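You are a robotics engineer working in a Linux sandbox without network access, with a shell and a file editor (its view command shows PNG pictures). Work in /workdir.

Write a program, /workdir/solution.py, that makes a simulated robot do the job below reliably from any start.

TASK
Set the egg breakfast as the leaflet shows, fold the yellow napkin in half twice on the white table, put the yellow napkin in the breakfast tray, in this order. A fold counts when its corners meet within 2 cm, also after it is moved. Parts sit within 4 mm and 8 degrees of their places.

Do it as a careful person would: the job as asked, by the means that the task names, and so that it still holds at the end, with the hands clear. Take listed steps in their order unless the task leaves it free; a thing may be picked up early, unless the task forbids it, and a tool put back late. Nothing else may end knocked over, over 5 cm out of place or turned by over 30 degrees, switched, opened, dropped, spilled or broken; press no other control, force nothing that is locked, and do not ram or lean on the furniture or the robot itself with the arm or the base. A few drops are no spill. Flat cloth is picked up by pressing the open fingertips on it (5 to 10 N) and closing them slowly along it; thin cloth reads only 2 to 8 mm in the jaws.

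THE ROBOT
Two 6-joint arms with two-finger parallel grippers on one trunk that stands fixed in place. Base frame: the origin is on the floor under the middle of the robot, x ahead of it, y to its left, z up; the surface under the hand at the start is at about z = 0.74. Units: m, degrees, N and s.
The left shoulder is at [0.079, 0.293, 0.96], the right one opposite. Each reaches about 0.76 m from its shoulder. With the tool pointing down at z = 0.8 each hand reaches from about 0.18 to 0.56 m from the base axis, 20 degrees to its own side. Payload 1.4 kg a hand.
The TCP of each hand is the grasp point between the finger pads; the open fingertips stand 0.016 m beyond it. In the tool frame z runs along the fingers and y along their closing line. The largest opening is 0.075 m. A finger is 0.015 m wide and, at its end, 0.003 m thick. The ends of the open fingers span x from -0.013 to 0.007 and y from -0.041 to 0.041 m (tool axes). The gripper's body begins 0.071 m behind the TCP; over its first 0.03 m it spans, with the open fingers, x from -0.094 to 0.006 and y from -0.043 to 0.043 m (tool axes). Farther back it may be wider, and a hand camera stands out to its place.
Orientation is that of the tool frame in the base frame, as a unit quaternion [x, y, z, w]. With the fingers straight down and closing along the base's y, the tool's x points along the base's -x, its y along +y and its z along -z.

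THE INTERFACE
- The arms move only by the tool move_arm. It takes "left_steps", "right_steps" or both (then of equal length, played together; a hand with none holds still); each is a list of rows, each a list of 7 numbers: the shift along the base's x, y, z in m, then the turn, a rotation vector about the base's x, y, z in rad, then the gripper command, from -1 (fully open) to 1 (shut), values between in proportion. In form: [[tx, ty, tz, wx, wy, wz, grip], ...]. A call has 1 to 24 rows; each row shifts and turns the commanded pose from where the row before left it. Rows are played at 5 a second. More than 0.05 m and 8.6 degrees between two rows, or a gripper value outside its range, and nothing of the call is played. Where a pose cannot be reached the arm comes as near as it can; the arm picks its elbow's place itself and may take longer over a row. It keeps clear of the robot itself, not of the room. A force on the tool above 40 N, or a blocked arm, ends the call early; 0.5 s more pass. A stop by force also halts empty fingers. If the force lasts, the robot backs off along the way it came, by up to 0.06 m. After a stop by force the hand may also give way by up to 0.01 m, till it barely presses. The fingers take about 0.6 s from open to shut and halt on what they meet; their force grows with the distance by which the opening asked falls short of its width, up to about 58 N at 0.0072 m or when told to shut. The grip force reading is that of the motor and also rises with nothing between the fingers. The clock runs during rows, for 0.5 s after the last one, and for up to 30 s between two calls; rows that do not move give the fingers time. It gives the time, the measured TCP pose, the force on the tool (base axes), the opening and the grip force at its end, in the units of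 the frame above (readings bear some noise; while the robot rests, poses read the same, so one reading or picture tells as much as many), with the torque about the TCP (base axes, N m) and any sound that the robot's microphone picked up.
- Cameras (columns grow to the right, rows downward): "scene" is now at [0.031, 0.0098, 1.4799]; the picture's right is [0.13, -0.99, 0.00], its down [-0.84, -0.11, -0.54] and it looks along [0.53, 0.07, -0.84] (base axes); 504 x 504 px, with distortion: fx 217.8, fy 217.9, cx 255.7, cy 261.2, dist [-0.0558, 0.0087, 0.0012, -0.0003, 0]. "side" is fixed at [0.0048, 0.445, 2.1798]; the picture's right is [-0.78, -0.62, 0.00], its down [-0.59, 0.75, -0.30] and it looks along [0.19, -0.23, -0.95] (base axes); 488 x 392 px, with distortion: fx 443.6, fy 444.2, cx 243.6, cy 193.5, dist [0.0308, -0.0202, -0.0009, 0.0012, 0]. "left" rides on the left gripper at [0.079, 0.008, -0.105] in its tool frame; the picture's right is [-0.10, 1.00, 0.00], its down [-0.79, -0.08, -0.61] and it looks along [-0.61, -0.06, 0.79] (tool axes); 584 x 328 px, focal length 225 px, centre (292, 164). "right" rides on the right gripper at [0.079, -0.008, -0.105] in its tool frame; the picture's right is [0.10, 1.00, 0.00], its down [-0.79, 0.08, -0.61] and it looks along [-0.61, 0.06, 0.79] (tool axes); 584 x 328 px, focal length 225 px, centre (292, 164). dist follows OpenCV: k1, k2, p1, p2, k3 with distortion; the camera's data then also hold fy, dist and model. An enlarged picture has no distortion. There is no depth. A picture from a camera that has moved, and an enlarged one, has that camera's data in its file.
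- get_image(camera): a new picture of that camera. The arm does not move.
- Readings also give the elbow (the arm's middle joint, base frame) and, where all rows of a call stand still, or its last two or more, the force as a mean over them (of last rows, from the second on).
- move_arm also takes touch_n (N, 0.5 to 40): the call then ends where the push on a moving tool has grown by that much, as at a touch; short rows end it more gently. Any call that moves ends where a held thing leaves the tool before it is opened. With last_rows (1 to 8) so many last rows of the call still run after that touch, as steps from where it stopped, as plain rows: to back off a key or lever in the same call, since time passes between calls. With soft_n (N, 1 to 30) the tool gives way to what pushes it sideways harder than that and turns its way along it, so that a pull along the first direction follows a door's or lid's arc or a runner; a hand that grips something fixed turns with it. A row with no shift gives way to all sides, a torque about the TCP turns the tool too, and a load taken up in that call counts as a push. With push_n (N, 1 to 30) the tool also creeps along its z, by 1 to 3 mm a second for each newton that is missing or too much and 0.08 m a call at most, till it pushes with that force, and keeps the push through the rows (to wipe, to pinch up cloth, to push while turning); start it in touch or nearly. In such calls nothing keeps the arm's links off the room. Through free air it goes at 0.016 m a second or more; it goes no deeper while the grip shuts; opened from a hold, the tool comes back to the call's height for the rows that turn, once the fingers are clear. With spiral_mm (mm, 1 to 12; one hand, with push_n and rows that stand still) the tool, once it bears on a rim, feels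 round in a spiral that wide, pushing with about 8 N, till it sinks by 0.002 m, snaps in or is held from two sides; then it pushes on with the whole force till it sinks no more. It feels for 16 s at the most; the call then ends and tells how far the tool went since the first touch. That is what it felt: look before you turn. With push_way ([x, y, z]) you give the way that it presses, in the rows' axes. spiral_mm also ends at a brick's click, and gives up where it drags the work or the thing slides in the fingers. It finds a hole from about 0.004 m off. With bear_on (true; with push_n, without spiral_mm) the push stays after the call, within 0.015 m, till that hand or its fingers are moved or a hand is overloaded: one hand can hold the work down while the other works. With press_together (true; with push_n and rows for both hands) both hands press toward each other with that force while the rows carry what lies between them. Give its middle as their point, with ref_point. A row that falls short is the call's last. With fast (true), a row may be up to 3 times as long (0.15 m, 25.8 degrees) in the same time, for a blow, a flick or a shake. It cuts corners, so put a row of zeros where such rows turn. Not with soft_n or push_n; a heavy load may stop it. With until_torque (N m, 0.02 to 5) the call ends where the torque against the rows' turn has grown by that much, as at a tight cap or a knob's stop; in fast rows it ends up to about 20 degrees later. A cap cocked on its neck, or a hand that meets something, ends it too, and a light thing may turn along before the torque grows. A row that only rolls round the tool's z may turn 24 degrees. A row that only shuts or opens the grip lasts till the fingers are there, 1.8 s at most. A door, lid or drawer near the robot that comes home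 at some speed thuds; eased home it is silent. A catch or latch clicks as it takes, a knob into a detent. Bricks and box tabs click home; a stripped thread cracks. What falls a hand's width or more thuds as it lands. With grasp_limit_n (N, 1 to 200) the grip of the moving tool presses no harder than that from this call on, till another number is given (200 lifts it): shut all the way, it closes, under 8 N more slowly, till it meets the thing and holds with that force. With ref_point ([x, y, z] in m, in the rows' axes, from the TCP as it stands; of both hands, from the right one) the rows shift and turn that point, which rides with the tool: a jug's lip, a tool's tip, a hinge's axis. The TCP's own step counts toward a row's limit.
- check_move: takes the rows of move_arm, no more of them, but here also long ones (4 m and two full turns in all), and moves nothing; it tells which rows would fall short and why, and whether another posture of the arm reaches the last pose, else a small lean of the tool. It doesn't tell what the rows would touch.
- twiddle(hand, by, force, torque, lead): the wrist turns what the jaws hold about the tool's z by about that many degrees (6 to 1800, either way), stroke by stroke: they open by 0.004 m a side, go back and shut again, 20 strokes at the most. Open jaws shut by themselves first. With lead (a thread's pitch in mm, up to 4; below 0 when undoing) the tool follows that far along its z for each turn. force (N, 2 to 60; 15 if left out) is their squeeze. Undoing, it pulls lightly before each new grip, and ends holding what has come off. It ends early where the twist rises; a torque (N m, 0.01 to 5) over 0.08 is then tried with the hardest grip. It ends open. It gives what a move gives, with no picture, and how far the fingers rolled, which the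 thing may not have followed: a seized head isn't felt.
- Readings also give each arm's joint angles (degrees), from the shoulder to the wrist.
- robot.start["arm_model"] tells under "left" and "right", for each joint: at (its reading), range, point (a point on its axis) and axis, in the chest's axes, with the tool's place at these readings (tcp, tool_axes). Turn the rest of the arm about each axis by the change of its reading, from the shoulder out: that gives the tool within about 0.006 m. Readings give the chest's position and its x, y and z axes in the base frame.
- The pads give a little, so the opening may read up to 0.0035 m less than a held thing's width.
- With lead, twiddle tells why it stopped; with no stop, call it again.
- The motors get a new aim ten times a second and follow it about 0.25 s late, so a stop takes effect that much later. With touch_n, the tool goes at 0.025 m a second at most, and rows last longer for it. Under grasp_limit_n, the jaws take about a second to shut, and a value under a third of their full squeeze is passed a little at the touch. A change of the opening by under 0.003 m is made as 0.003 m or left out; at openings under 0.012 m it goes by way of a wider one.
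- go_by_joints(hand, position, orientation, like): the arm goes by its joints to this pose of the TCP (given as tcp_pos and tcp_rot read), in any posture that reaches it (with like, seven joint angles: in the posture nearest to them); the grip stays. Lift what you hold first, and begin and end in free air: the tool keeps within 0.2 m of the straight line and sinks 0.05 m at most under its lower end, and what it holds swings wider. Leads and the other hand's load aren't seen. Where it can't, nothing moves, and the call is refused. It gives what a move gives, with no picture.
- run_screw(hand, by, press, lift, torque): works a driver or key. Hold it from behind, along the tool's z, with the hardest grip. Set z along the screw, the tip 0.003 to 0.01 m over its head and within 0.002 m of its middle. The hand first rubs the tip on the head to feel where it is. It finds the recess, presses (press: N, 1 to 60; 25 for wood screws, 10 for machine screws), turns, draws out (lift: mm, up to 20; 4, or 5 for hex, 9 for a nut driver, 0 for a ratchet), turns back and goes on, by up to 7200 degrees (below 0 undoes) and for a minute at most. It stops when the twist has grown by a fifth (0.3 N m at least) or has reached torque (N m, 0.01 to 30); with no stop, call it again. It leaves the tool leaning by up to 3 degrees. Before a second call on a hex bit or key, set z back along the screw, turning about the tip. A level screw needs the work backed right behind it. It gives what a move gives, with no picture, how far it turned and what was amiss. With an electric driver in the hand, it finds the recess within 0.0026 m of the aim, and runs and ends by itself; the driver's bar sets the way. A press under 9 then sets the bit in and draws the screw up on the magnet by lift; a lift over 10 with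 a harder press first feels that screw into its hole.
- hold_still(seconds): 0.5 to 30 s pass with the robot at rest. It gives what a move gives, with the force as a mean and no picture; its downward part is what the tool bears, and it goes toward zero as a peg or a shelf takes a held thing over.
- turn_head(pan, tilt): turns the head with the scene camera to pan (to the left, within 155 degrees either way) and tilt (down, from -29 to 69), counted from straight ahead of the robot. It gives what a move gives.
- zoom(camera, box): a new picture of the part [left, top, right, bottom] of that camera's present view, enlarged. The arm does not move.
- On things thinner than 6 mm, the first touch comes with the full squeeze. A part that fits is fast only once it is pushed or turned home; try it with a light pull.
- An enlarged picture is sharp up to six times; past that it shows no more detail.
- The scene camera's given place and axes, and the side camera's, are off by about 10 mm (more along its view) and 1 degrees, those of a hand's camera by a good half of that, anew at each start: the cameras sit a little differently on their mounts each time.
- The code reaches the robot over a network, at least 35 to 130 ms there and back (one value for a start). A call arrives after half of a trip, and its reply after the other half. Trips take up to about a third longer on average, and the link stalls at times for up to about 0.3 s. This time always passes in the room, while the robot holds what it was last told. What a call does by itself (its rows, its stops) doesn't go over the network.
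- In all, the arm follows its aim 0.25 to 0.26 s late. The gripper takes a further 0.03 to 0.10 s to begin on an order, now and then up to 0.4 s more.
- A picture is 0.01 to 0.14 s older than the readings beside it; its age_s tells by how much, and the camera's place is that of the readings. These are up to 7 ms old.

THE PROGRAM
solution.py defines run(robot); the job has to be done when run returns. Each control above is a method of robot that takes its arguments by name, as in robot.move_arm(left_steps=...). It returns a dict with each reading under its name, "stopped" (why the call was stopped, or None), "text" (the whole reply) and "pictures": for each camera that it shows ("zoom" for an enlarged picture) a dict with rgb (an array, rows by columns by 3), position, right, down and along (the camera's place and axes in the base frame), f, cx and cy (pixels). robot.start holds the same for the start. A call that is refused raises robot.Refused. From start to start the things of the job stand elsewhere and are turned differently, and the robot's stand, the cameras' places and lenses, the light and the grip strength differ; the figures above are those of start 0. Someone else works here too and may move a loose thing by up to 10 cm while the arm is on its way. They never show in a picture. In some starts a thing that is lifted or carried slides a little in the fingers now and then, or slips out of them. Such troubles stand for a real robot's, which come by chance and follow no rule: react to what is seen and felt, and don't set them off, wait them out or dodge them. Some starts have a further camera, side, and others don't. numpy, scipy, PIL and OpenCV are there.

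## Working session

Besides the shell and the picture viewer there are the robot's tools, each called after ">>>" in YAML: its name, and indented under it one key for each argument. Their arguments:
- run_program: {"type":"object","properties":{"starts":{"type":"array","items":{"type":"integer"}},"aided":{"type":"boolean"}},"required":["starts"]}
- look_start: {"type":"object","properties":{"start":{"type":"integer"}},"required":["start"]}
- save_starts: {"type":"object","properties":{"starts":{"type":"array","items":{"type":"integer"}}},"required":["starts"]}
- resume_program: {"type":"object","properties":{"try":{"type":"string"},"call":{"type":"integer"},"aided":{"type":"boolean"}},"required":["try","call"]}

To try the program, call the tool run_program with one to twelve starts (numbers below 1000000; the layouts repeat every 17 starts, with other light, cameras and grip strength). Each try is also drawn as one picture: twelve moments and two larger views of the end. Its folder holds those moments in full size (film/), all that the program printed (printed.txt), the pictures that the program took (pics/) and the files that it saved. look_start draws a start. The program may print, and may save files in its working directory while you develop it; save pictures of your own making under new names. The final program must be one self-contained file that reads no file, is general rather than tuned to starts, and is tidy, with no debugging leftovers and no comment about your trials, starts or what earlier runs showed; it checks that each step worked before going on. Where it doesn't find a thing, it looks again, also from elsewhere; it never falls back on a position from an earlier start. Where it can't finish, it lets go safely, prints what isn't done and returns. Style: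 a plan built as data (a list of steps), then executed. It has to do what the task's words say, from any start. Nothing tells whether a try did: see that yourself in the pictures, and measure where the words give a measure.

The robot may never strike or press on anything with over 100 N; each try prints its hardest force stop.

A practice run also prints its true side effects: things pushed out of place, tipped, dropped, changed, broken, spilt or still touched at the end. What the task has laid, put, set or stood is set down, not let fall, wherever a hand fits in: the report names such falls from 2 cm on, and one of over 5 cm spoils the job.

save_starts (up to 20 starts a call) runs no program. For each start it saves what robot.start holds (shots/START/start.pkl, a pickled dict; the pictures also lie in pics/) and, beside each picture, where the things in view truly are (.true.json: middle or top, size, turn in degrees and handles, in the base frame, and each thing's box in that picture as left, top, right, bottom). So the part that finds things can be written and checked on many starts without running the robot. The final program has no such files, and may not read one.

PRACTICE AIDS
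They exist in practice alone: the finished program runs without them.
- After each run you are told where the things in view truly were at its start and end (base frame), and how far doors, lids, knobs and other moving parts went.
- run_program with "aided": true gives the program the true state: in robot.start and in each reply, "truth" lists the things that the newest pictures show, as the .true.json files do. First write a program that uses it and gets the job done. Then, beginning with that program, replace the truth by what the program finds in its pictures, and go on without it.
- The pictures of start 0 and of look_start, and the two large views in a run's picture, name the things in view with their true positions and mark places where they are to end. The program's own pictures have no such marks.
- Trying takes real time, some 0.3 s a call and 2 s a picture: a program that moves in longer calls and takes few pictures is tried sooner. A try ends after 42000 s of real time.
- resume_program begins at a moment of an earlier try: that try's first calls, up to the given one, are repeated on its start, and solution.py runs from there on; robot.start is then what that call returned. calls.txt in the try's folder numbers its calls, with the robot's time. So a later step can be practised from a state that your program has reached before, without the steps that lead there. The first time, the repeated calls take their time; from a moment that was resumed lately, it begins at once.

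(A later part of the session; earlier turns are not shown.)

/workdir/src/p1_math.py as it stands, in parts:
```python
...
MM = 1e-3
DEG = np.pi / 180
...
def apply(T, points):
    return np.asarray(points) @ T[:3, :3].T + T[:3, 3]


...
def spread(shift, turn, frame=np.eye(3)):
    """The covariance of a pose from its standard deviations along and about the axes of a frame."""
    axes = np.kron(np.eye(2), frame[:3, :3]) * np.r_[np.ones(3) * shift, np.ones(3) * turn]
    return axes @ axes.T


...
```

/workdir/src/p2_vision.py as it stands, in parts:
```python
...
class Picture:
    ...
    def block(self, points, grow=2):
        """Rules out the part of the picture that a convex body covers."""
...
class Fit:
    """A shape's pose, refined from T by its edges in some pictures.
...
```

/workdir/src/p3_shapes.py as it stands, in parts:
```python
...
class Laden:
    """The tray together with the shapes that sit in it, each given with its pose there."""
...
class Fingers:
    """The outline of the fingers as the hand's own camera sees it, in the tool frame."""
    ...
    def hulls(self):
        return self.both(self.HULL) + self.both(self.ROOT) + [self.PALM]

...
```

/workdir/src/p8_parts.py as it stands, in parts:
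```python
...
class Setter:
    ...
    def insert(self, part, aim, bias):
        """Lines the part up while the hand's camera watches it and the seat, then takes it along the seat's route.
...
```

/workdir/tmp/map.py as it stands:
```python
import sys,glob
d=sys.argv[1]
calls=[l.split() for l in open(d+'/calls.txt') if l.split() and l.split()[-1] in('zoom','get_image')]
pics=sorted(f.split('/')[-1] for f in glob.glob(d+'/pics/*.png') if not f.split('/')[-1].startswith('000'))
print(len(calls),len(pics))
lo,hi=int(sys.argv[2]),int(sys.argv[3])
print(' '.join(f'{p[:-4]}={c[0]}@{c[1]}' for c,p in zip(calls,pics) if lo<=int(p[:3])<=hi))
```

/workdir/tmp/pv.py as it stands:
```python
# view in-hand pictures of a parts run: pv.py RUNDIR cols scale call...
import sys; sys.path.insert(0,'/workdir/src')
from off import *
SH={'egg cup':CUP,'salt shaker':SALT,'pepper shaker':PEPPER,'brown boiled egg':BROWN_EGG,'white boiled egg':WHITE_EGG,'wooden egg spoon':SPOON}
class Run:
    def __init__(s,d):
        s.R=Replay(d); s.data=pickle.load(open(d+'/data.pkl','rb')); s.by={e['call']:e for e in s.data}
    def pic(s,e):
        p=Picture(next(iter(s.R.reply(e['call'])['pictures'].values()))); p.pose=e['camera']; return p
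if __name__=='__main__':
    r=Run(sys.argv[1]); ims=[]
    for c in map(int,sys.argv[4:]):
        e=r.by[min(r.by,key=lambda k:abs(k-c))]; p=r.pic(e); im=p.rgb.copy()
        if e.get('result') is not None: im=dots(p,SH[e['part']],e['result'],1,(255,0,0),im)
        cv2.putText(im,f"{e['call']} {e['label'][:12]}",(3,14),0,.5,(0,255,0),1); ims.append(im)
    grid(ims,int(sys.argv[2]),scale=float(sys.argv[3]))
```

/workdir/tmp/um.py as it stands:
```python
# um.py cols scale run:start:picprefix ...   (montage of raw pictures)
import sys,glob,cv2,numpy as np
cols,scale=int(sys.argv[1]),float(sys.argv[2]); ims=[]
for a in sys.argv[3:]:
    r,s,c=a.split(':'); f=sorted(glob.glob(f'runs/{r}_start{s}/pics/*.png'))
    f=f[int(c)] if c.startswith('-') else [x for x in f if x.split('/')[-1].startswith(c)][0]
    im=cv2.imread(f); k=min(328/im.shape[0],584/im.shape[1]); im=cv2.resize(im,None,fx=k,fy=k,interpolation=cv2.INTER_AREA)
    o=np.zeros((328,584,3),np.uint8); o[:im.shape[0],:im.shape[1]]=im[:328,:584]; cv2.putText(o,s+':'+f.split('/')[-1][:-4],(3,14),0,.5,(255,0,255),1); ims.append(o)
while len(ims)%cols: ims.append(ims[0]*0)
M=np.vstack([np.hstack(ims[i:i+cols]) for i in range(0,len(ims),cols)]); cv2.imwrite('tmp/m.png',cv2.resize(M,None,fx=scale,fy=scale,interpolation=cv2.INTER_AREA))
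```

>>> run_program:
  starts: [379,374,376,367,368,369,371,373,366,377,378,375]
  aided: true

```text
start 379: the program ran to its end; ended at 172 s after 87 calls; force stops 0; side effects: none; picture: runs/047_start379/film.png
truly, at the start (base frame, m): breakfast tray middle [0.479, -0.115, 0.751], turned -90.0 degrees; egg cup middle [0.425, -0.315, 0.765], turned -91.0 degrees; brown boiled egg middle [0.51, -0.504, 0.768], turned 26.0 degrees; egg cup middle [0.423, -0.383, 0.765], turned -91.0 degrees; white boiled egg middle [0.5, -0.317, 0.776], turned -91.0 degrees; salt shaker middle [0.575, -0.319, 0.772], turned -91.0 degrees; pepper shaker middle [0.573, -0.387, 0.772], turned -91.0 degrees; wooden egg spoon middle [0.344, -0.348, 0.756], turned -91.0 degrees; yellow napkin middle [0.443, 0.202, 0.742], its own corners [[0.612, 0.016, 0.74], [0.632, 0.369, 0.74], [0.273, 0.386, 0.74], [0.252, 0.038, 0.74]], 100% lying open; white table top [0.596, -0.29, 0.74], turned 90.0 degrees; breakfast tray top [0.421, -0.115, 0.746], turned -90.0 degrees; egg cup tray middle [0.449, -0.35, 0.748], turned -91.0 degrees
truly, at the end (base frame, m): breakfast tray middle [0.479, -0.115, 0.751], turned -90.0 degrees; egg cup middle [0.425, -0.315, 0.765], turned -91.0 degrees; brown boiled egg middle [0.51, -0.504, 0.768], turned 26.0 degrees; egg cup middle [0.423, -0.383, 0.765], turned -91.0 degrees; white boiled egg middle [0.5, -0.317, 0.776], turned -91.0 degrees; salt shaker middle [0.575, -0.319, 0.772], turned -91.0 degrees; pepper shaker middle [0.573, -0.387, 0.772], turned -91.0 degrees; wooden egg spoon middle [0.559, -0.119, 0.759], turned -90.0 degrees; yellow napkin middle [0.443, 0.202, 0.742], its own corners [[0.612, 0.016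, 0.74], [0.632, 0.369, 0.74], [0.273, 0.386, 0.74], [0.252, 0.038, 0.74]], 100% lying open; white table top [0.596, -0.29, 0.74], turned 90.0 degrees; breakfast tray top [0.421, -0.115, 0.746], turned -90.0 degrees; leaflet middle [0.79, -0.091, 0.873], turned -93.0 degrees; egg cup tray middle [0.449, -0.35, 0.748], turned -91.0 degrees
7 [([6.0, 1.2, 0.5], 0, 0), 'the tray is not where it was', (True, False, ([4.0, 1.2, 0.5], 0, 0)), 'the wooden egg spoon is not in the fingers', (False, False, ([4.0, 2.2, 0.5], 0, 0)), 'the wooden egg spoon is not in the fingers', (False, False, ([4.0, 1.2, 0.5], 0, 0))]

start 374: the program ran to its end; ended at 77 s after 37 calls; force stops 0; side effects: none; picture: runs/047_start374/film.png
truly, at the start (base frame, m): breakfast tray middle [0.46, -0.02, 0.751], turned -96.0 degrees; egg cup middle [0.412, -0.222, 0.765], turned -91.0 degrees; brown boiled egg middle [0.511, -0.377, 0.768], turned -163.0 degrees; egg cup middle [0.43, -0.411, 0.761], turned 118.0 degrees; white boiled egg middle [0.487, -0.224, 0.776], turned -91.0 degrees; salt shaker middle [0.562, -0.225, 0.772], turned -91.0 degrees; pepper shaker middle [0.561, -0.293, 0.772], turned -91.0 degrees; wooden egg spoon middle [0.331, -0.256, 0.756], turned -91.0 degrees; yellow napkin middle [0.44, 0.291, 0.742], its own corners [[0.619, 0.115, 0.74], [0.62, 0.469, 0.74], [0.26, 0.465, 0.74], [0.259, 0.116, 0.74]], 100% lying open; white table top [0.596, -0.19, 0.74], turned 90.0 degrees; breakfast tray top [0.403, -0.014, 0.746], turned -96.0 degrees; egg cup tray middle [0.436, -0.257, 0.748], turned -91.0 degrees
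truly, at the end (base frame, m): breakfast tray middle [0.459, -0.02, 0.751], turned -96.0 degrees; egg cup middle [0.412, -0.222, 0.765], turned -91.0 degrees; brown boiled egg middle [0.511, -0.377, 0.768], turned -163.0 degrees; egg cup middle [0.43, -0.411, 0.761], turned 118.0 degrees; white boiled egg middle [0.487, -0.224, 0.776], turned -91.0 degrees; salt shaker middle [0.562, -0.225, 0.772], turned -91.0 degrees; pepper shaker middle [0.561, -0.293, 0.772], turned -91.0 degrees; wooden egg spoon middle [0.54, -0.02, 0.762], turned -93.0 degrees; yellow napkin middle [0.44, 0.291, 0.742], its own corners [[0.619, 0.115, 0.74], [0.62, 0.469, 0.74], [0.26, 0.466, 0.74], [0.259, 0.116, 0.74]], 100% lying open; white table top [0.596, -0.19, 0.74], turned 90.0 degrees; breakfast tray top [0.402, -0.014, 0.746], turned -96.0 degrees
-7 [([-8.5, 1.8, 3.5], 31, 3)]

start 376: the program ran to its end; ended at 96 s after 56 calls; force stops 0; side effects: none; picture: runs/047_start376/film.png
truly, at the start (base frame, m): breakfast tray middle [0.522, -0.155, 0.751], turned -84.0 degrees; egg cup middle [0.528, -0.554, 0.761], turned 168.0 degrees; brown boiled egg middle [0.538, -0.445, 0.776], turned -94.0 degrees; egg cup middle [0.465, -0.41, 0.765], turned 130.0 degrees; white boiled egg middle [0.542, -0.377, 0.776], turned -94.0 degrees; salt shaker middle [0.617, -0.382, 0.772], turned -94.0 degrees; pepper shaker middle [0.613, -0.45, 0.772], turned -94.0 degrees; wooden egg spoon middle [0.385, -0.401, 0.756], turned -94.0 degrees; yellow napkin middle [0.515, 0.129, 0.742], its own corners [[0.693, -0.049, 0.74], [0.696, 0.305, 0.74], [0.336, 0.304, 0.74], [0.333, -0.045, 0.74]], 100% lying open; white table top [0.646, -0.34, 0.74], turned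 90.0 degrees; breakfast tray top [0.465, -0.162, 0.746], turned -84.0 degrees; egg cup tray middle [0.49, -0.407, 0.748], turned -94.0 degrees
truly, at the end (base frame, m): breakfast tray middle [0.522, -0.155, 0.751], turned -84.0 degrees; egg cup middle [0.528, -0.554, 0.761], turned 168.0 degrees; brown boiled egg middle [0.538, -0.445, 0.776], turned -94.0 degrees; egg cup middle [0.465, -0.41, 0.765], turned 130.0 degrees; white boiled egg middle [0.542, -0.377, 0.776], turned -94.0 degrees; salt shaker middle [0.617, -0.382, 0.772], turned -94.0 degrees; pepper shaker middle [0.613, -0.45, 0.772], turned -94.0 degrees; wooden egg spoon middle [0.386, -0.404, 0.756], turned -94.0 degrees; yellow napkin middle [0.515, 0.129, 0.742], its own corners [[0.693, -0.049, 0.74], [0.696, 0.305, 0.74], [0.336, 0.305, 0.74], [0.333, -0.045, 0.74]], 100% lying open; white table top [0.646, -0.34, 0.74], turned 90.0 degrees; breakfast tray top [0.464, -0.162, 0.746], turned -84.0 degrees; egg cup tray middle [0.49, -0.407, 0.748], turned -94.0 degrees
first the wooden egg spoon does not go into its place

start 367: the program ran to its end; ended at 163 s after 71 calls; force stops 0; side effects: none; picture: runs/047_start367/film.png
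truly, at the start (base frame, m): breakfast tray middle [0.525, -0.217, 0.751], turned -93.0 degrees; egg cup middle [0.482, -0.416, 0.765], turned -89.0 degrees; brown boiled egg middle [0.56, -0.587, 0.768], turned 35.0 degrees; egg cup middle [0.452, -0.602, 0.761], turned 121.0 degrees; white boiled egg middle [0.512, -0.475, 0.772], turned -4.0 degrees; salt shaker middle [0.632, -0.412, 0.772], turned -89.0 degrees; pepper shaker middle [0.634, -0.48, 0.772], turned -89.0 degrees; wooden egg spoon middle [0.403, -0.453, 0.756], turned -89.0 degrees; yellow napkin middle [0.523, 0.123, 0.742], its own corners [[0.702, -0.053, 0.74], [0.703, 0.3, 0.74], [0.343, 0.298, 0.74], [0.341, -0.052, 0.74]], 100% lying open; white table top [0.646, -0.39, 0.74], turned 90.0 degrees; breakfast tray top [0.467, -0.214, 0.746], turned -93.0 degrees; egg cup tray middle [0.508, -0.45, 0.748], turned -89.0 degrees
truly, at the end (base frame, m): breakfast tray middle [0.525, -0.217, 0.751], turned -93.0 degrees; egg cup middle [0.482, -0.416, 0.765], turned -89.0 degrees; brown boiled egg middle [0.56, -0.587, 0.768], turned 35.0 degrees; egg cup middle [0.452, -0.602, 0.761], turned 121.0 degrees; white boiled egg middle [0.512, -0.475, 0.772], turned -4.0 degrees; salt shaker middle [0.632, -0.412, 0.772], turned -89.0 degrees; pepper shaker middle [0.634, -0.48, 0.772], turned -89.0 degrees; wooden egg spoon middle [0.603, -0.215, 0.759], turned -92.0 degrees; yellow napkin middle [0.523, 0.123, 0.742], its own corners [[0.702, -0.053, 0.74], [0.703, 0.3, 0.74], [0.343, 0.298, 0.74], [0.341, -0.052, 0.74]], 100% lying open; white table top [0.646, -0.39, 0.74], turned 90.0 degrees; breakfast tray top [0.467, -0.214, 0.746], turned -93.0 degrees; egg cup tray middle [0.508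, -0.45, 0.748], turned -89.0 degrees; leaflet middle [0.853, -0.271, 0.873], turned -85.0 degrees
-7 [([-5.1, 0.0, 0.5], 0, 0), 'the tray is not where it was', (True, False, ([-5.1, 0.0, 0.5], 0, 0)), 'the wooden egg spoon is not in the fingers', (False, False, ([-6.1, -1.0, 0.5], 0, 1)), 'the wooden egg spoon is not where it was seen', (False, False, ([-6.1, -1.0, 0.5], 0, 1))]

start 368: the program ran to its end; ended at 172 s after 103 calls; force stops 0; side effects: none; picture: runs/047_start368/film.png
truly, at the start (base frame, m): breakfast tray middle [0.406, -0.057, 0.751], turned -89.0 degrees; egg cup middle [0.394, -0.274, 0.765], turned 153.0 degrees; brown boiled egg middle [0.356, -0.457, 0.768], turned 4.0 degrees; egg cup middle [0.39, -0.349, 0.765], turned -87.0 degrees; white boiled egg middle [0.427, -0.465, 0.768], turned 31.0 degrees; salt shaker middle [0.536, -0.274, 0.772], turned -87.0 degrees; pepper shaker middle [0.54, -0.342, 0.772], turned -87.0 degrees; wooden egg spoon middle [0.308, -0.32, 0.756], turned -87.0 degrees; yellow napkin middle [0.393, 0.259, 0.742], its own corners [[0.582, 0.094, 0.74], [0.562, 0.447, 0.74], [0.203, 0.422, 0.74], [0.223, 0.074, 0.74]], 100% lying open; white table top [0.546, -0.24, 0.74], turned 90.0 degrees; breakfast tray top [0.349, -0.058, 0.746], turned -89.0 degrees; egg cup tray middle [0.413, -0.314, 0.748], turned -87.0 degrees
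truly, at the end (base frame, m): breakfast tray middle [0.408, -0.057, 0.751], turned -89.0 degrees; egg cup middle [0.394, -0.274, 0.765], turned 153.0 degrees; brown boiled egg middle [0.356, -0.457, 0.768], turned 4.0 degrees; egg cup middle [0.39, -0.349, 0.765], turned -87.0 degrees; white boiled egg middle [0.427, -0.465, 0.768], turned 31.0 degrees; salt shaker middle [0.536, -0.274, 0.772], turned -87.0 degrees; pepper shaker middle [0.54, -0.342, 0.772], turned -87.0 degrees; wooden egg spoon middle [0.487, -0.057, 0.759], turned -88.0 degrees; yellow napkin middle [0.393, 0.259, 0.742], its own corners [[0.582, 0.094, 0.74], [0.562, 0.447, 0.74], [0.203, 0.422, 0.74], [0.223, 0.074, 0.74]], 100% lying open; white table top [0.546, -0.24, 0.74], turned 90.0 degrees; breakfast tray top [0.351, -0.058, 0.746], turned -89.0 degrees
7 [([7.4, 1.1, 0.5], 0, 1), (True, False, ([6.4, -0.9, 0.5], 0, 1)), (True, False, ([3.4, 1.2, 0.5], 0, 1)), (True, True, ([1.4, 0.2, 0.5], 0, 1))]

start 369: the program ran to its end; ended at 105 s after 56 calls; force stops 0; side effects: none; picture: runs/047_start369/film.png
truly, at the start (base frame, m): breakfast tray middle [0.461, -0.113, 0.751], turned -94.0 degrees; egg cup middle [0.422, -0.314, 0.765], turned 1.0 degrees; brown boiled egg middle [0.509, -0.395, 0.776], turned -91.0 degrees; egg cup middle [0.437, -0.496, 0.761], turned 83.0 degrees; white boiled egg middle [0.441, -0.387, 0.772], turned 91.0 degrees; salt shaker middle [0.585, -0.328, 0.772], turned -91.0 degrees; pepper shaker middle [0.584, -0.396, 0.772], turned -91.0 degrees; wooden egg spoon middle [0.355, -0.359, 0.756], turned -91.0 degrees; yellow napkin middle [0.441, 0.207, 0.742], its own corners [[0.632, 0.044, 0.74], [0.607, 0.397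, 0.74], [0.249, 0.368, 0.74], [0.273, 0.019, 0.74]], 100% lying open; white table top [0.596, -0.29, 0.74], turned 90.0 degrees; breakfast tray top [0.404, -0.11, 0.746], turned -94.0 degrees; egg cup tray middle [0.46, -0.36, 0.748], turned -91.0 degrees
truly, at the end (base frame, m): breakfast tray middle [0.46, -0.113, 0.751], turned -94.0 degrees; egg cup middle [0.422, -0.314, 0.765], turned 1.0 degrees; brown boiled egg middle [0.509, -0.395, 0.776], turned -91.0 degrees; egg cup middle [0.437, -0.496, 0.761], turned 83.0 degrees; white boiled egg middle [0.441, -0.387, 0.772], turned 91.0 degrees; salt shaker middle [0.585, -0.328, 0.772], turned -91.0 degrees; pepper shaker middle [0.584, -0.396, 0.772], turned -91.0 degrees; wooden egg spoon middle [0.541, -0.113, 0.762], turned -92.0 degrees; yellow napkin middle [0.441, 0.207, 0.742], its own corners [[0.632, 0.044, 0.74], [0.607, 0.397, 0.74], [0.249, 0.368, 0.74], [0.273, 0.019, 0.74]], 100% lying open; white table top [0.596, -0.29, 0.74], turned 90.0 degrees; breakfast tray top [0.403, -0.109, 0.746], turned -94.0 degrees
-7 [([-5.7, 2.0, 3.5], 39, 2), (True, True, ([-5.7, 2.0, 3.5], 41, 2))]

start 371: the program ran to its end; ended at 115 s after 60 calls; force stops 0; side effects: none; picture: runs/047_start371/film.png
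truly, at the start (base frame, m): breakfast tray middle [0.477, -0.071, 0.751], turned 92.0 degrees; egg cup middle [0.405, -0.352, 0.765], turned 90.0 degrees; brown boiled egg middle [0.398, -0.307, 0.765], turned 53.0 degrees; egg cup middle [0.5, -0.441, 0.761], turned 12.0 degrees; white boiled egg middle [0.428, -0.456, 0.768], turned -26.0 degrees; salt shaker middle [0.583, -0.276, 0.772], turned -90.0 degrees; pepper shaker middle [0.583, -0.344, 0.772], turned -90.0 degrees; wooden egg spoon middle [0.353, -0.311, 0.756], turned -90.0 degrees; yellow napkin middle [0.471, 0.249, 0.742], its own corners [[0.65, 0.073, 0.74], [0.651, 0.426, 0.74], [0.29, 0.423, 0.74], [0.29, 0.074, 0.74]], 100% lying open; white table top [0.596, -0.24, 0.74], turned 90.0 degrees; breakfast tray top [0.535, -0.069, 0.746], turned 92.0 degrees; egg cup tray middle [0.458, -0.31, 0.748], turned -90.0 degrees
truly, at the end (base frame, m): breakfast tray middle [0.477, -0.071, 0.751], turned 92.0 degrees; egg cup middle [0.405, -0.352, 0.765], turned 90.0 degrees; brown boiled egg middle [0.398, -0.307, 0.765], turned 53.0 degrees; egg cup middle [0.5, -0.441, 0.761], turned 12.0 degrees; white boiled egg middle [0.428, -0.456, 0.768], turned -26.0 degrees; salt shaker middle [0.583, -0.276, 0.772], turned -90.0 degrees; pepper shaker middle [0.583, -0.344, 0.772], turned -90.0 degrees; wooden egg spoon middle [0.398, -0.074, 0.759], turned 91.0 degrees; yellow napkin middle [0.471, 0.249, 0.742], its own corners [[0.65, 0.073, 0.74], [0.651, 0.426, 0.74], [0.29, 0.423, 0.74], [0.29, 0.074, 0.74]], 100% lying open; white table top [0.596, -0.24, 0.74], turned 90.0 degrees; breakfast tray top [0.535, -0.069, 0.746], turned 92.0 degrees
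-7 [([-3.3, -1.6, 0.5], 0, 0), (True, True, ([-0.2, 0.3, 0.5], 0, -1))]

start 373: the program ran to its end; ended at 141 s after 84 calls; force stops 0; side effects: none; picture: runs/047_start373/film.png
truly, at the start (base frame, m): breakfast tray middle [0.495, -0.242, 0.751], turned -92.0 degrees; egg cup middle [0.439, -0.506, 0.765], turned 89.0 degrees; brown boiled egg middle [0.508, -0.494, 0.776], turned -90.0 degrees; egg cup middle [0.479, -0.614, 0.761], turned 131.0 degrees; white boiled egg middle [0.508, -0.426, 0.776], turned -90.0 degrees; salt shaker middle [0.583, -0.426, 0.772], turned -90.0 degrees; pepper shaker middle [0.583, -0.494, 0.772], turned -90.0 degrees; wooden egg spoon middle [0.353, -0.46, 0.756], turned -90.0 degrees; yellow napkin middle [0.473, 0.113, 0.742], its own corners [[0.623, -0.089, 0.74], [0.678, 0.26, 0.74], [0.321, 0.312, 0.74], [0.267, -0.033, 0.74]], 100% lying open; white table top [0.596, -0.39, 0.74], turned 90.0 degrees; breakfast tray top [0.437, -0.24, 0.746], turned -92.0 degrees; egg cup tray middle [0.458, -0.46, 0.748], turned -90.0 degrees
truly, at the end (base frame, m): breakfast tray middle [0.499, -0.242, 0.751], turned -92.0 degrees; egg cup middle [0.439, -0.506, 0.765], turned 89.0 degrees; brown boiled egg middle [0.508, -0.494, 0.776], turned -90.0 degrees; egg cup middle [0.479, -0.614, 0.761], turned 131.0 degrees; white boiled egg middle [0.508, -0.426, 0.776], turned -90.0 degrees; salt shaker middle [0.583, -0.426, 0.772], turned -90.0 degrees; pepper shaker middle [0.583, -0.494, 0.772], turned -90.0 degrees; wooden egg spoon middle [0.579, -0.244, 0.759], turned -92.0 degrees; yellow napkin middle [0.473, 0.113, 0.742], its own corners [[0.623, -0.089, 0.74], [0.678, 0.26, 0.74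], [0.321, 0.312, 0.74], [0.267, -0.033, 0.74]], 100% lying open; white table top [0.596, -0.39, 0.74], turned 90.0 degrees; breakfast tray top [0.441, -0.24, 0.746], turned -92.0 degrees; egg cup tray middle [0.458, -0.46, 0.748], turned -90.0 degrees
-7 [([-5.8, 0.0, 0.5], 0, 0), (True, False, ([-2.8, 1.2, 0.5], 0, 1)), (True, True, ([-0.8, 1.2, 0.5], 0, 0))]

start 366: the program ran to its end; ended at 158 s after 95 calls; force stops 0; side effects: none; picture: runs/047_start366/film.png
truly, at the start (base frame, m): breakfast tray middle [0.526, -0.123, 0.751], turned -92.0 degrees; egg cup middle [0.513, -0.317, 0.765], turned -172.0 degrees; brown boiled egg middle [0.451, -0.481, 0.768], turned -64.0 degrees; egg cup middle [0.496, -0.393, 0.765], turned -89.0 degrees; white boiled egg middle [0.549, -0.484, 0.768], turned -4.0 degrees; salt shaker middle [0.645, -0.323, 0.772], turned -89.0 degrees; pepper shaker middle [0.646, -0.391, 0.772], turned -89.0 degrees; wooden egg spoon middle [0.416, -0.36, 0.756], turned -89.0 degrees; yellow napkin middle [0.529, 0.217, 0.742], its own corners [[0.695, 0.029, 0.74], [0.72, 0.382, 0.74], [0.361, 0.403, 0.74], [0.336, 0.055, 0.74]], 100% lying open; white table top [0.646, -0.29, 0.74], turned 90.0 degrees; breakfast tray top [0.469, -0.121, 0.746], turned -92.0 degrees; egg cup tray middle [0.521, -0.359, 0.748], turned -89.0 degrees
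truly, at the end (base frame, m): breakfast tray middle [0.527, -0.123, 0.751], turned -92.0 degrees; egg cup middle [0.513, -0.317, 0.765], turned -172.0 degrees; brown boiled egg middle [0.451, -0.481, 0.768], turned -64.0 degrees; egg cup middle [0.496, -0.393, 0.765], turned -89.0 degrees; white boiled egg middle [0.549, -0.484, 0.768], turned -4.0 degrees; salt shaker middle [0.645, -0.323, 0.772], turned -89.0 degrees; pepper shaker middle [0.646, -0.391, 0.772], turned -89.0 degrees; wooden egg spoon middle [0.607, -0.128, 0.759], turned -92.0 degrees; yellow napkin middle [0.529, 0.217, 0.742], its own corners [[0.695, 0.029, 0.74], [0.72, 0.382, 0.74], [0.361, 0.403, 0.74], [0.336, 0.055, 0.74]], 100% lying open; white table top [0.646, -0.29, 0.74], turned 90.0 degrees; breakfast tray top [0.469, -0.121, 0.746], turned -92.0 degrees
7 [([6.3, -0.5, 0.5], 0, 1), (True, False, ([3.3, -0.6, 0.5], 0, 0)), (True, False, ([2.2, 2.3, 0.5], 0, 0)), (True, True, ([2.2, 1.3, 0.5], 0, 0))]

start 377: the program ran to its end; ended at 172 s after 100 calls; force stops 0; side effects: none; picture: runs/047_start377/film.png
truly, at the start (base frame, m): breakfast tray middle [0.502, -0.083, 0.751], turned -82.0 degrees; egg cup middle [0.483, -0.276, 0.765], turned -90.0 degrees; brown boiled egg middle [0.47, -0.344, 0.772], turned -161.0 degrees; egg cup middle [0.489, -0.45, 0.761], turned -88.0 degrees; white boiled egg middle [0.558, -0.276, 0.776], turned -90.0 degrees; salt shaker middle [0.633, -0.276, 0.772], turned -90.0 degrees; pepper shaker middle [0.633, -0.344, 0.772], turned -90.0 degrees; wooden egg spoon middle [0.403, -0.311, 0.756], turned -90.0 degrees; yellow napkin middle [0.484, 0.279, 0.742], its own corners [[0.669, 0.109, 0.74], [0.657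, 0.463, 0.74], [0.298, 0.447, 0.74], [0.309, 0.098, 0.74]], 100% lying open; white table top [0.646, -0.24, 0.74], turned 90.0 degrees; breakfast tray top [0.445, -0.091, 0.746], turned -82.0 degrees; egg cup tray middle [0.508, -0.31, 0.748], turned -90.0 degrees
truly, at the end (base frame, m): breakfast tray middle [0.502, -0.083, 0.751], turned -82.0 degrees; egg cup middle [0.483, -0.276, 0.765], turned -90.0 degrees; brown boiled egg middle [0.47, -0.344, 0.772], turned -161.0 degrees; egg cup middle [0.489, -0.45, 0.761], turned -88.0 degrees; white boiled egg middle [0.558, -0.276, 0.776], turned -90.0 degrees; salt shaker middle [0.633, -0.276, 0.772], turned -90.0 degrees; pepper shaker middle [0.633, -0.344, 0.772], turned -90.0 degrees; wooden egg spoon middle [0.581, -0.075, 0.759], turned -82.0 degrees; yellow napkin middle [0.484, 0.279, 0.742], its own corners [[0.669, 0.109, 0.74], [0.657, 0.463, 0.74], [0.298, 0.447, 0.74], [0.309, 0.098, 0.74]], 100% lying open; white table top [0.646, -0.24, 0.74], turned 90.0 degrees; breakfast tray top [0.445, -0.091, 0.746], turned -82.0 degrees
7 [([9.0, -0.3, 0.5], 0, 0), (True, False, ([7.2, 1.0, 0.5], 0, 0)), (True, False, ([5.9, -0.9, 0.5], 0, 0)), (True, True, ([3.1, 0.5, 0.5], 0, 0))]

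start 378: the program ran to its end; ended at 154 s after 92 calls; force stops 0; side effects: none; picture: runs/047_start378/film.png
truly, at the start (base frame, m): breakfast tray middle [0.393, -0.063, 0.751], turned -92.0 degrees; egg cup middle [0.384, -0.296, 0.765], turned 29.0 degrees; brown boiled egg middle [0.45, -0.438, 0.768], turned 110.0 degrees; egg cup middle [0.37, -0.423, 0.761], turned -35.0 degrees; white boiled egg middle [0.461, -0.27, 0.776], turned -89.0 degrees; salt shaker middle [0.536, -0.268, 0.772], turned -89.0 degrees; pepper shaker middle [0.537, -0.336, 0.772], turned -89.0 degrees; wooden egg spoon middle [0.306, -0.308, 0.756], turned -89.0 degrees; yellow napkin middle [0.409, 0.259, 0.742], its own corners [[0.607, 0.104, 0.74], [0.567, 0.456, 0.74], [0.21, 0.412, 0.74], [0.249, 0.064, 0.74]], 100% lying open; white table top [0.546, -0.24, 0.74], turned 90.0 degrees; breakfast tray top [0.336, -0.061, 0.746], turned -92.0 degrees; egg cup tray middle [0.411, -0.305, 0.748], turned -89.0 degrees
truly, at the end (base frame, m): breakfast tray middle [0.393, -0.063, 0.751], turned -92.0 degrees; egg cup middle [0.384, -0.296, 0.765], turned 29.0 degrees; brown boiled egg middle [0.45, -0.438, 0.768], turned 110.0 degrees; egg cup middle [0.37, -0.423, 0.761], turned -35.0 degrees; white boiled egg middle [0.461, -0.27, 0.776], turned -89.0 degrees; salt shaker middle [0.536, -0.268, 0.772], turned -89.0 degrees; pepper shaker middle [0.537, -0.336, 0.772], turned -89.0 degrees; wooden egg spoon middle [0.471, -0.061, 0.759], turned -91.0 degrees; yellow napkin middle [0.409, 0.259, 0.742], its own corners [[0.607, 0.104, 0.74], [0.567, 0.456, 0.74], [0.21, 0.412, 0.74], [0.249, 0.064, 0.74]], 100% lying open; white table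 top [0.546, -0.24, 0.74], turned 90.0 degrees; breakfast tray top [0.335, -0.061, 0.746], turned -92.0 degrees
-7 [([-4.7, -0.9, 0.5], 0, 1), (True, False, ([-5.8, 0.0, 0.5], 0, 1)), (True, False, ([-4.7, -0.9, 0.5], 0, 1)), (True, False, ([-4.7, -0.9, 0.5], 0, 1))]

start 375: the program ran to its end; ended at 109 s after 59 calls; force stops 0; side effects: none; picture: runs/047_start375/film.png
truly, at the start (base frame, m): breakfast tray middle [0.444, -0.028, 0.751], turned -95.0 degrees; egg cup middle [0.431, -0.229, 0.765], turned -87.0 degrees; brown boiled egg middle [0.509, -0.293, 0.776], turned -87.0 degrees; egg cup middle [0.434, -0.297, 0.765], turned -87.0 degrees; white boiled egg middle [0.424, -0.413, 0.768], turned 34.0 degrees; salt shaker middle [0.58, -0.22, 0.772], turned -87.0 degrees; pepper shaker middle [0.584, -0.288, 0.772], turned -87.0 degrees; wooden egg spoon middle [0.353, -0.268, 0.756], turned -87.0 degrees; yellow napkin middle [0.444, 0.319, 0.742], its own corners [[0.623, 0.143, 0.74], [0.624, 0.496, 0.74], [0.264, 0.493, 0.74], [0.263, 0.144, 0.74]], 100% lying open; white table top [0.596, -0.19, 0.74], turned 90.0 degrees; breakfast tray top [0.387, -0.024, 0.746], turned -95.0 degrees; egg cup tray middle [0.457, -0.261, 0.748], turned -87.0 degrees
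truly, at the end (base frame, m): breakfast tray middle [0.444, -0.028, 0.751], turned -95.0 degrees; egg cup middle [0.431, -0.229, 0.765], turned -87.0 degrees; brown boiled egg middle [0.509, -0.293, 0.776], turned -87.0 degrees; egg cup middle [0.434, -0.297, 0.765], turned -87.0 degrees; white boiled egg middle [0.424, -0.413, 0.768], turned 34.0 degrees; salt shaker middle [0.58, -0.22, 0.772], turned -87.0 degrees; pepper shaker middle [0.584, -0.288, 0.772], turned -87.0 degrees; wooden egg spoon middle [0.523, -0.037, 0.759], turned -93.0 degrees; yellow napkin middle [0.444, 0.319, 0.742], its own corners [[0.623, 0.143, 0.74], [0.624, 0.496, 0.74], [0.264, 0.493, 0.74], [0.263, 0.144, 0.74]], 100% lying open; white table top [0.596, -0.19, 0.74], turned 90.0 degrees; breakfast tray top [0.386, -0.024, 0.746], turned -95.0 degrees
7 [([8.2, -0.8, 0.5], 0, 1), (True, True, ([2.1, 0.7, 0.5], 0, 2))]
```

```bash
cd /workdir; cp tmp/final_044.py solution.py; for s in 379 367; do echo "=== $s"; sed -n '/judge/,$p' runs/047_start$s/log.txt | cut -c1-200; done; for s in 374 369 376 378; do echo "=== $s"; grep -E "judge|check|insert" runs/047_start$s/log.txt | cut -c1-200; done; for s in 379 367; do python3 tmp/map.py runs/047_start$s 36 80; done
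```

```text
=== 379
[37 t=76 r=232]   judge wooden 1.69 [6.7, 0.8, 1.0, -0.5, -0.6, -0.4] [6.0, 1.2, 0.5] 0 0
[37 t=76 r=232]   check [0.69, 0.7] T0.71 err[0.7, -0.4, 0.5] tilt 1/0 
[37 t=76 r=232] RESULT wooden egg spoon False [6.0, 1.2, 0.5] 0 0 tray [0.478, -0.115]
[37 t=76 r=232] overrun [ 0.  -6.7  0. ]
[37 t=76 r=232] == wooden egg spoon
[54 t=98 r=315]   check []  err[-4.0, -1.2, -0.5] tilt 0/0 
[54 t=98 r=315] TROUBLE the tray is not where it was ([4.0, 1.2, 0.5], 0, 0)
[54 t=98 r=315] overrun None
[54 t=98 r=315] == wooden egg spoon
[59 t=108 r=355] survey 2 [(3, 0), (3, 0), (3, 0), (3, 0), (7, 0), (4, 0), (4, 0)]
[62 t=126 r=394]   inspect [0.87]  err[-0.1, 1.0, -0.3] tilt 0/0 
[64 t=128 r=400]   follow [0.76, 0.76]  err[1.1, -0.9, -0.7] tilt 0/0 tool[-0.7, -0.7, 25.9]
[66 t=130 r=404]   follow [0.73, 0.73]  err[1.0, -0.7, -0.2] tilt 1/0 tool[1.7, 0.3, 12.2]
[67 t=131 r=409] TROUBLE the wooden egg spoon is not in the fingers ([4.0, 2.2, 0.5], 0, 0)
[69 t=136 r=419] overrun None
[69 t=136 r=419] == wooden egg spoon
[73 t=143 r=448] survey 2 [(3, 0), (3, 0), (3, 0), (3, 0), (7, 0), (5, 0), (4, 0)]
[76 t=160 r=491]   inspect [0.88]  err[-0.3, -0.1, -0.2] tilt 0/0 
[78 t=162 r=496]   follow [0.75, 0.76]  err[1.0, -2.0, -0.8] tilt 0/0 tool[-0.3, -0.5, 25.1]
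[80 t=164 r=500]   follow [0.71, 0.71]  err[1.2, -2.1, -0.3] tilt 1/0 tool[2.0, 2.1, 11.3]
[82 t=165 r=505]   follow [0.73, 0.74]  err[1.1, -0.5, -0.7] tilt 1/0 tool[1.9, 2.3, 11.3]
[84 t=166 r=509]   follow [0.74, 0.73]  err[0.6, -0.4, -0.6] tilt 1/0 tool[2.1, 2.2, 10.7]
[85 t=168 r=514] TROUBLE the wooden egg spoon is not in the fingers ([4.0, 1.2, 0.5], 0, 0)
=== 367
[35 t=68 r=221]   judge wooden 0.83 [-3.1, 0.8, 1.4, 2.4, 0.6, -0.2] [-5.1, 0.0, 0.5] 0 0
[35 t=68 r=221]   check [0.75, 0.76] T0.77 err[2.1, 0.8, 0.9] tilt 2/0 
[35 t=68 r=221] RESULT wooden egg spoon False [-5.1, 0.0, 0.5] 0 0 tray [0.525, -0.217]
[35 t=68 r=221] overrun [ 0.1  3.  -0. ]
[35 t=68 r=221] == wooden egg spoon
[39 t=74 r=238] TROUBLE the tray is not where it was ([-5.1, 0.0, 0.5], 0, 0)
[39 t=74 r=238] overrun None
[39 t=74 r=238] == wooden egg spoon
[43 t=82 r=270] survey 2 [(2, 0), (4, 0), (4, 0), (3, 0), (3, 0), (4, 12), (18, 0)]
[47 t=108 r=345]   inspect [0.86]  err[0.8, 2.6, -1.2] tilt 0/0 
[52 t=120 r=383]   follow [0.34, 0.33]  err[0.4, 7.5, -1.0] tilt 0/0 tool[-3.5, -0.2, 79.8]
[54 t=124 r=395]   follow [0.76, 0.74]  err[0.5, 0.7, 0.2] tilt 0/0 tool[0.7, -13.1, 19.5]
[56 t=125 r=402]   follow [0.79]  err[0.8, -0.3, 1.2] tilt 0/0 tool[0.8, -13.1, 19.9]
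[58 t=127 r=408]   follow [0.79]  err[1.1, -1.0, -0.6] tilt 0/0 tool[0.9, -12.1, 19.8]
[60 t=128 r=414]   follow [0.77, 0.77]  err[0.9, -1.0, -0.3] tilt 1/0 tool[0.8, -12.0, 19.5]
[61 t=130 r=419] TROUBLE the wooden egg spoon is not in the fingers ([-5.2, 1.0, 0.5], 0, 0)
[63 t=134 r=431] overrun None
[63 t=134 r=431] == wooden egg spoon
[67 t=140 r=460] survey 2 [(2, 0), (4, 0), (4, 0), (3, 0), (3, 0), (4, 12), (2, 2)]
[71 t=162 r=509]   inspect [0.23]  err[2.4, 1.7, -0.8] tilt 3/0 
[71 t=162 r=509] TROUBLE the wooden egg spoon is not where it was seen ([-6.1, -1.0, 0.5], 0, 1)
=== 374
[29 t=64 r=199]   insert 0.0 high 3.2 [-9.5, 1.7, 4.5] 23 0
[37 t=76 r=248]   judge wooden 0.72 [-0.8, 2.5, 3.0, 3.6, -0.7, 3.4] [-8.5, 1.8, 3.5] 31 3
[37 t=76 r=248]   check [0.45, 0.54] T0.83 err[7.7, 0.7, -0.5] tilt 4/31 
=== 369
[29 t=62 r=202]   insert 0.0 high 2.5 [-6.6, 1.9, 4.5] 22 0
[37 t=76 r=247]   judge wooden 1.09 [-3.7, 1.6, 2.7, 8.4, 0.1, 1.2] [-5.7, 2.0, 3.5] 39 2
[37 t=76 r=247]   check [0.59, 0.59] T0.72 err[2.0, -0.4, -0.8] tilt 8/39 
[56 t=105 r=342]   judge wooden 0.73 [0.7, 1.1, 4.0, 1.0, -0.1, 0.7] [-5.7, 2.0, 3.5] 41 2
[56 t=105 r=342]   check [0.57, 0.58] T0.72 err[6.4, -1.0, 0.5] tilt 1/41 
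=== 376
[28 t=61 r=209]   insert 0.0 high 3.6 [-7.0, -1.6, 3.5] 21 0
[35 t=68 r=244]   insert 2.5 high 4.4 [-6.9, -0.7, 3.5] 22 -1
[42 t=75 r=273]   insert -2.5 high 6.4 [-7.7, 1.4, 5.5] 21 -1
[49 t=82 r=311]   insert 1.0 high 4.3 [-6.9, -0.7, 3.5] 21 -1
=== 378
[30 t=63 r=207]   insert 0.0 high 0.9 [-5.7, -1.0, 2.5] 21 0
[38 t=77 r=239]   judge wooden 1.22 [-4.7, -1.1, 1.5, -1.9, -0.4, 0.2] [-4.7, -0.9, 0.5] 0 1
[38 t=77 r=239]   check [0.85] T0.78 err[0.1, -0.1, 1.0] tilt 2/0 
[56 t=103 r=323]   judge wooden 1.37 [-5.1, -0.6, 2.3, 0.5, -0.5, 0.6] [-5.8, 0.0, 0.5] 0 1
[56 t=103 r=323]   check [0.83] T0.78 err[0.7, -0.6, 1.8] tilt 1/0 
[74 t=129 r=409]   judge wooden 1.14 [-4.3, -0.9, 1.7, 0.8, -0.3, 0.6] [-4.7, -0.9, 0.5] 0 1
[74 t=129 r=409]   check [0.84] T0.78 err[0.4, -0.0, 1.2] tilt 1/0 
[92 t=154 r=476]   judge wooden 1.12 [-4.3, -0.8, 1.7, 1.0, -0.4, 0.9] [-4.7, -0.9, 0.5] 0 1
[92 t=154 r=476]   check [0.84] T0.78 err[0.5, 0.1, 1.2] tilt 1/0 
35 35
040_right=32@66.5 041_zoom=33@66.6 047_zoom=37@76.5 051_right=40@83.6 052_zoom=41@83.7 057_right=45@88.1 058_zoom=46@88.2 067_right=53@98.4 068_zoom=54@98.5 073_zoom=58@108.2 074_zoom=59@108.4 078_zoom=62@126.2 080_zoom=64@128.4
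30 30
038_right=31@61.4 039_zoom=32@61.5 044_zoom=35@67.9 048_right=38@74.5 049_zoom=39@74.5 053_zoom=42@81.6 054_zoom=43@81.7 059_zoom=47@107.7 067_zoom=52@120.5 069_zoom=54@123.7 071_zoom=56@125.2 073_zoom=58@126.6 076_zoom=60@128.1
```

```bash
cd /workdir; python3 tmp/um.py 4 0.7 047:379:051 047:379:057 047:379:067 047:379:068 047:367:038 047:367:039 047:367:048 047:367:049; cat > tmp/sl2.py <<'P'
import sys; sys.path.insert(0,'/workdir/src')
sys.path.insert(0,'/workdir/tmp')
from pv import *
for s,calls in (('379',(40,41)),('379',(45,46)),('379',(53,54)),('367',(38,39))):
    r=Run(f'runs/047_start{s}'); es=[r.by[c] for c in calls]; ps=[r.pic(e) for e in es]
    for p,e in zip(ps,es):
        for h in Fingers(e['gap']).hulls(): p.block(apply(e['tool'],h),3*p.f/225)
    for w in (10,30):
        f=Fit(Laden([]),ps,es[0]['tray'],spread(4*MM,.8*DEG),w*MM); print(s,calls,w,round(f.support,2),round(f.count),round(f.strain),f.x*[1e3,1e3,1e3,57,57,57])
P
python3 tmp/sl2.py
```

```text
379 (40, 41) 10 0.68 526 1 [ 2.11  2.   -0.5  -0.12 -0.05 -0.02]
379 (40, 41) 30 0.67 527 1 [ 2.11  1.99 -0.5  -0.12 -0.06 -0.02]
379 (45, 46) 10 0.61 551 2 [ 1.31  1.41 -1.55  0.82  0.18  0.67]
379 (45, 46) 30 0.61 550 2 [ 1.3   1.4  -1.53  0.81  0.18  0.66]
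379 (53, 54) 10 0.16 555 3 [ 5.38  2.26 -3.14 -0.49 -0.2   0.26]
379 (53, 54) 30 0.19 535 8 [ 7.24  4.27  0.19  0.68 -1.3  -0.66]
367 (38, 39) 10 0.17 479 8 [ 2.19 -1.2   7.79 -0.39 -1.17 -0.93]
367 (38, 39) 30 0.16 497 14 [-5.85  0.46  8.16 -0.91 -1.57 -1.32]
```

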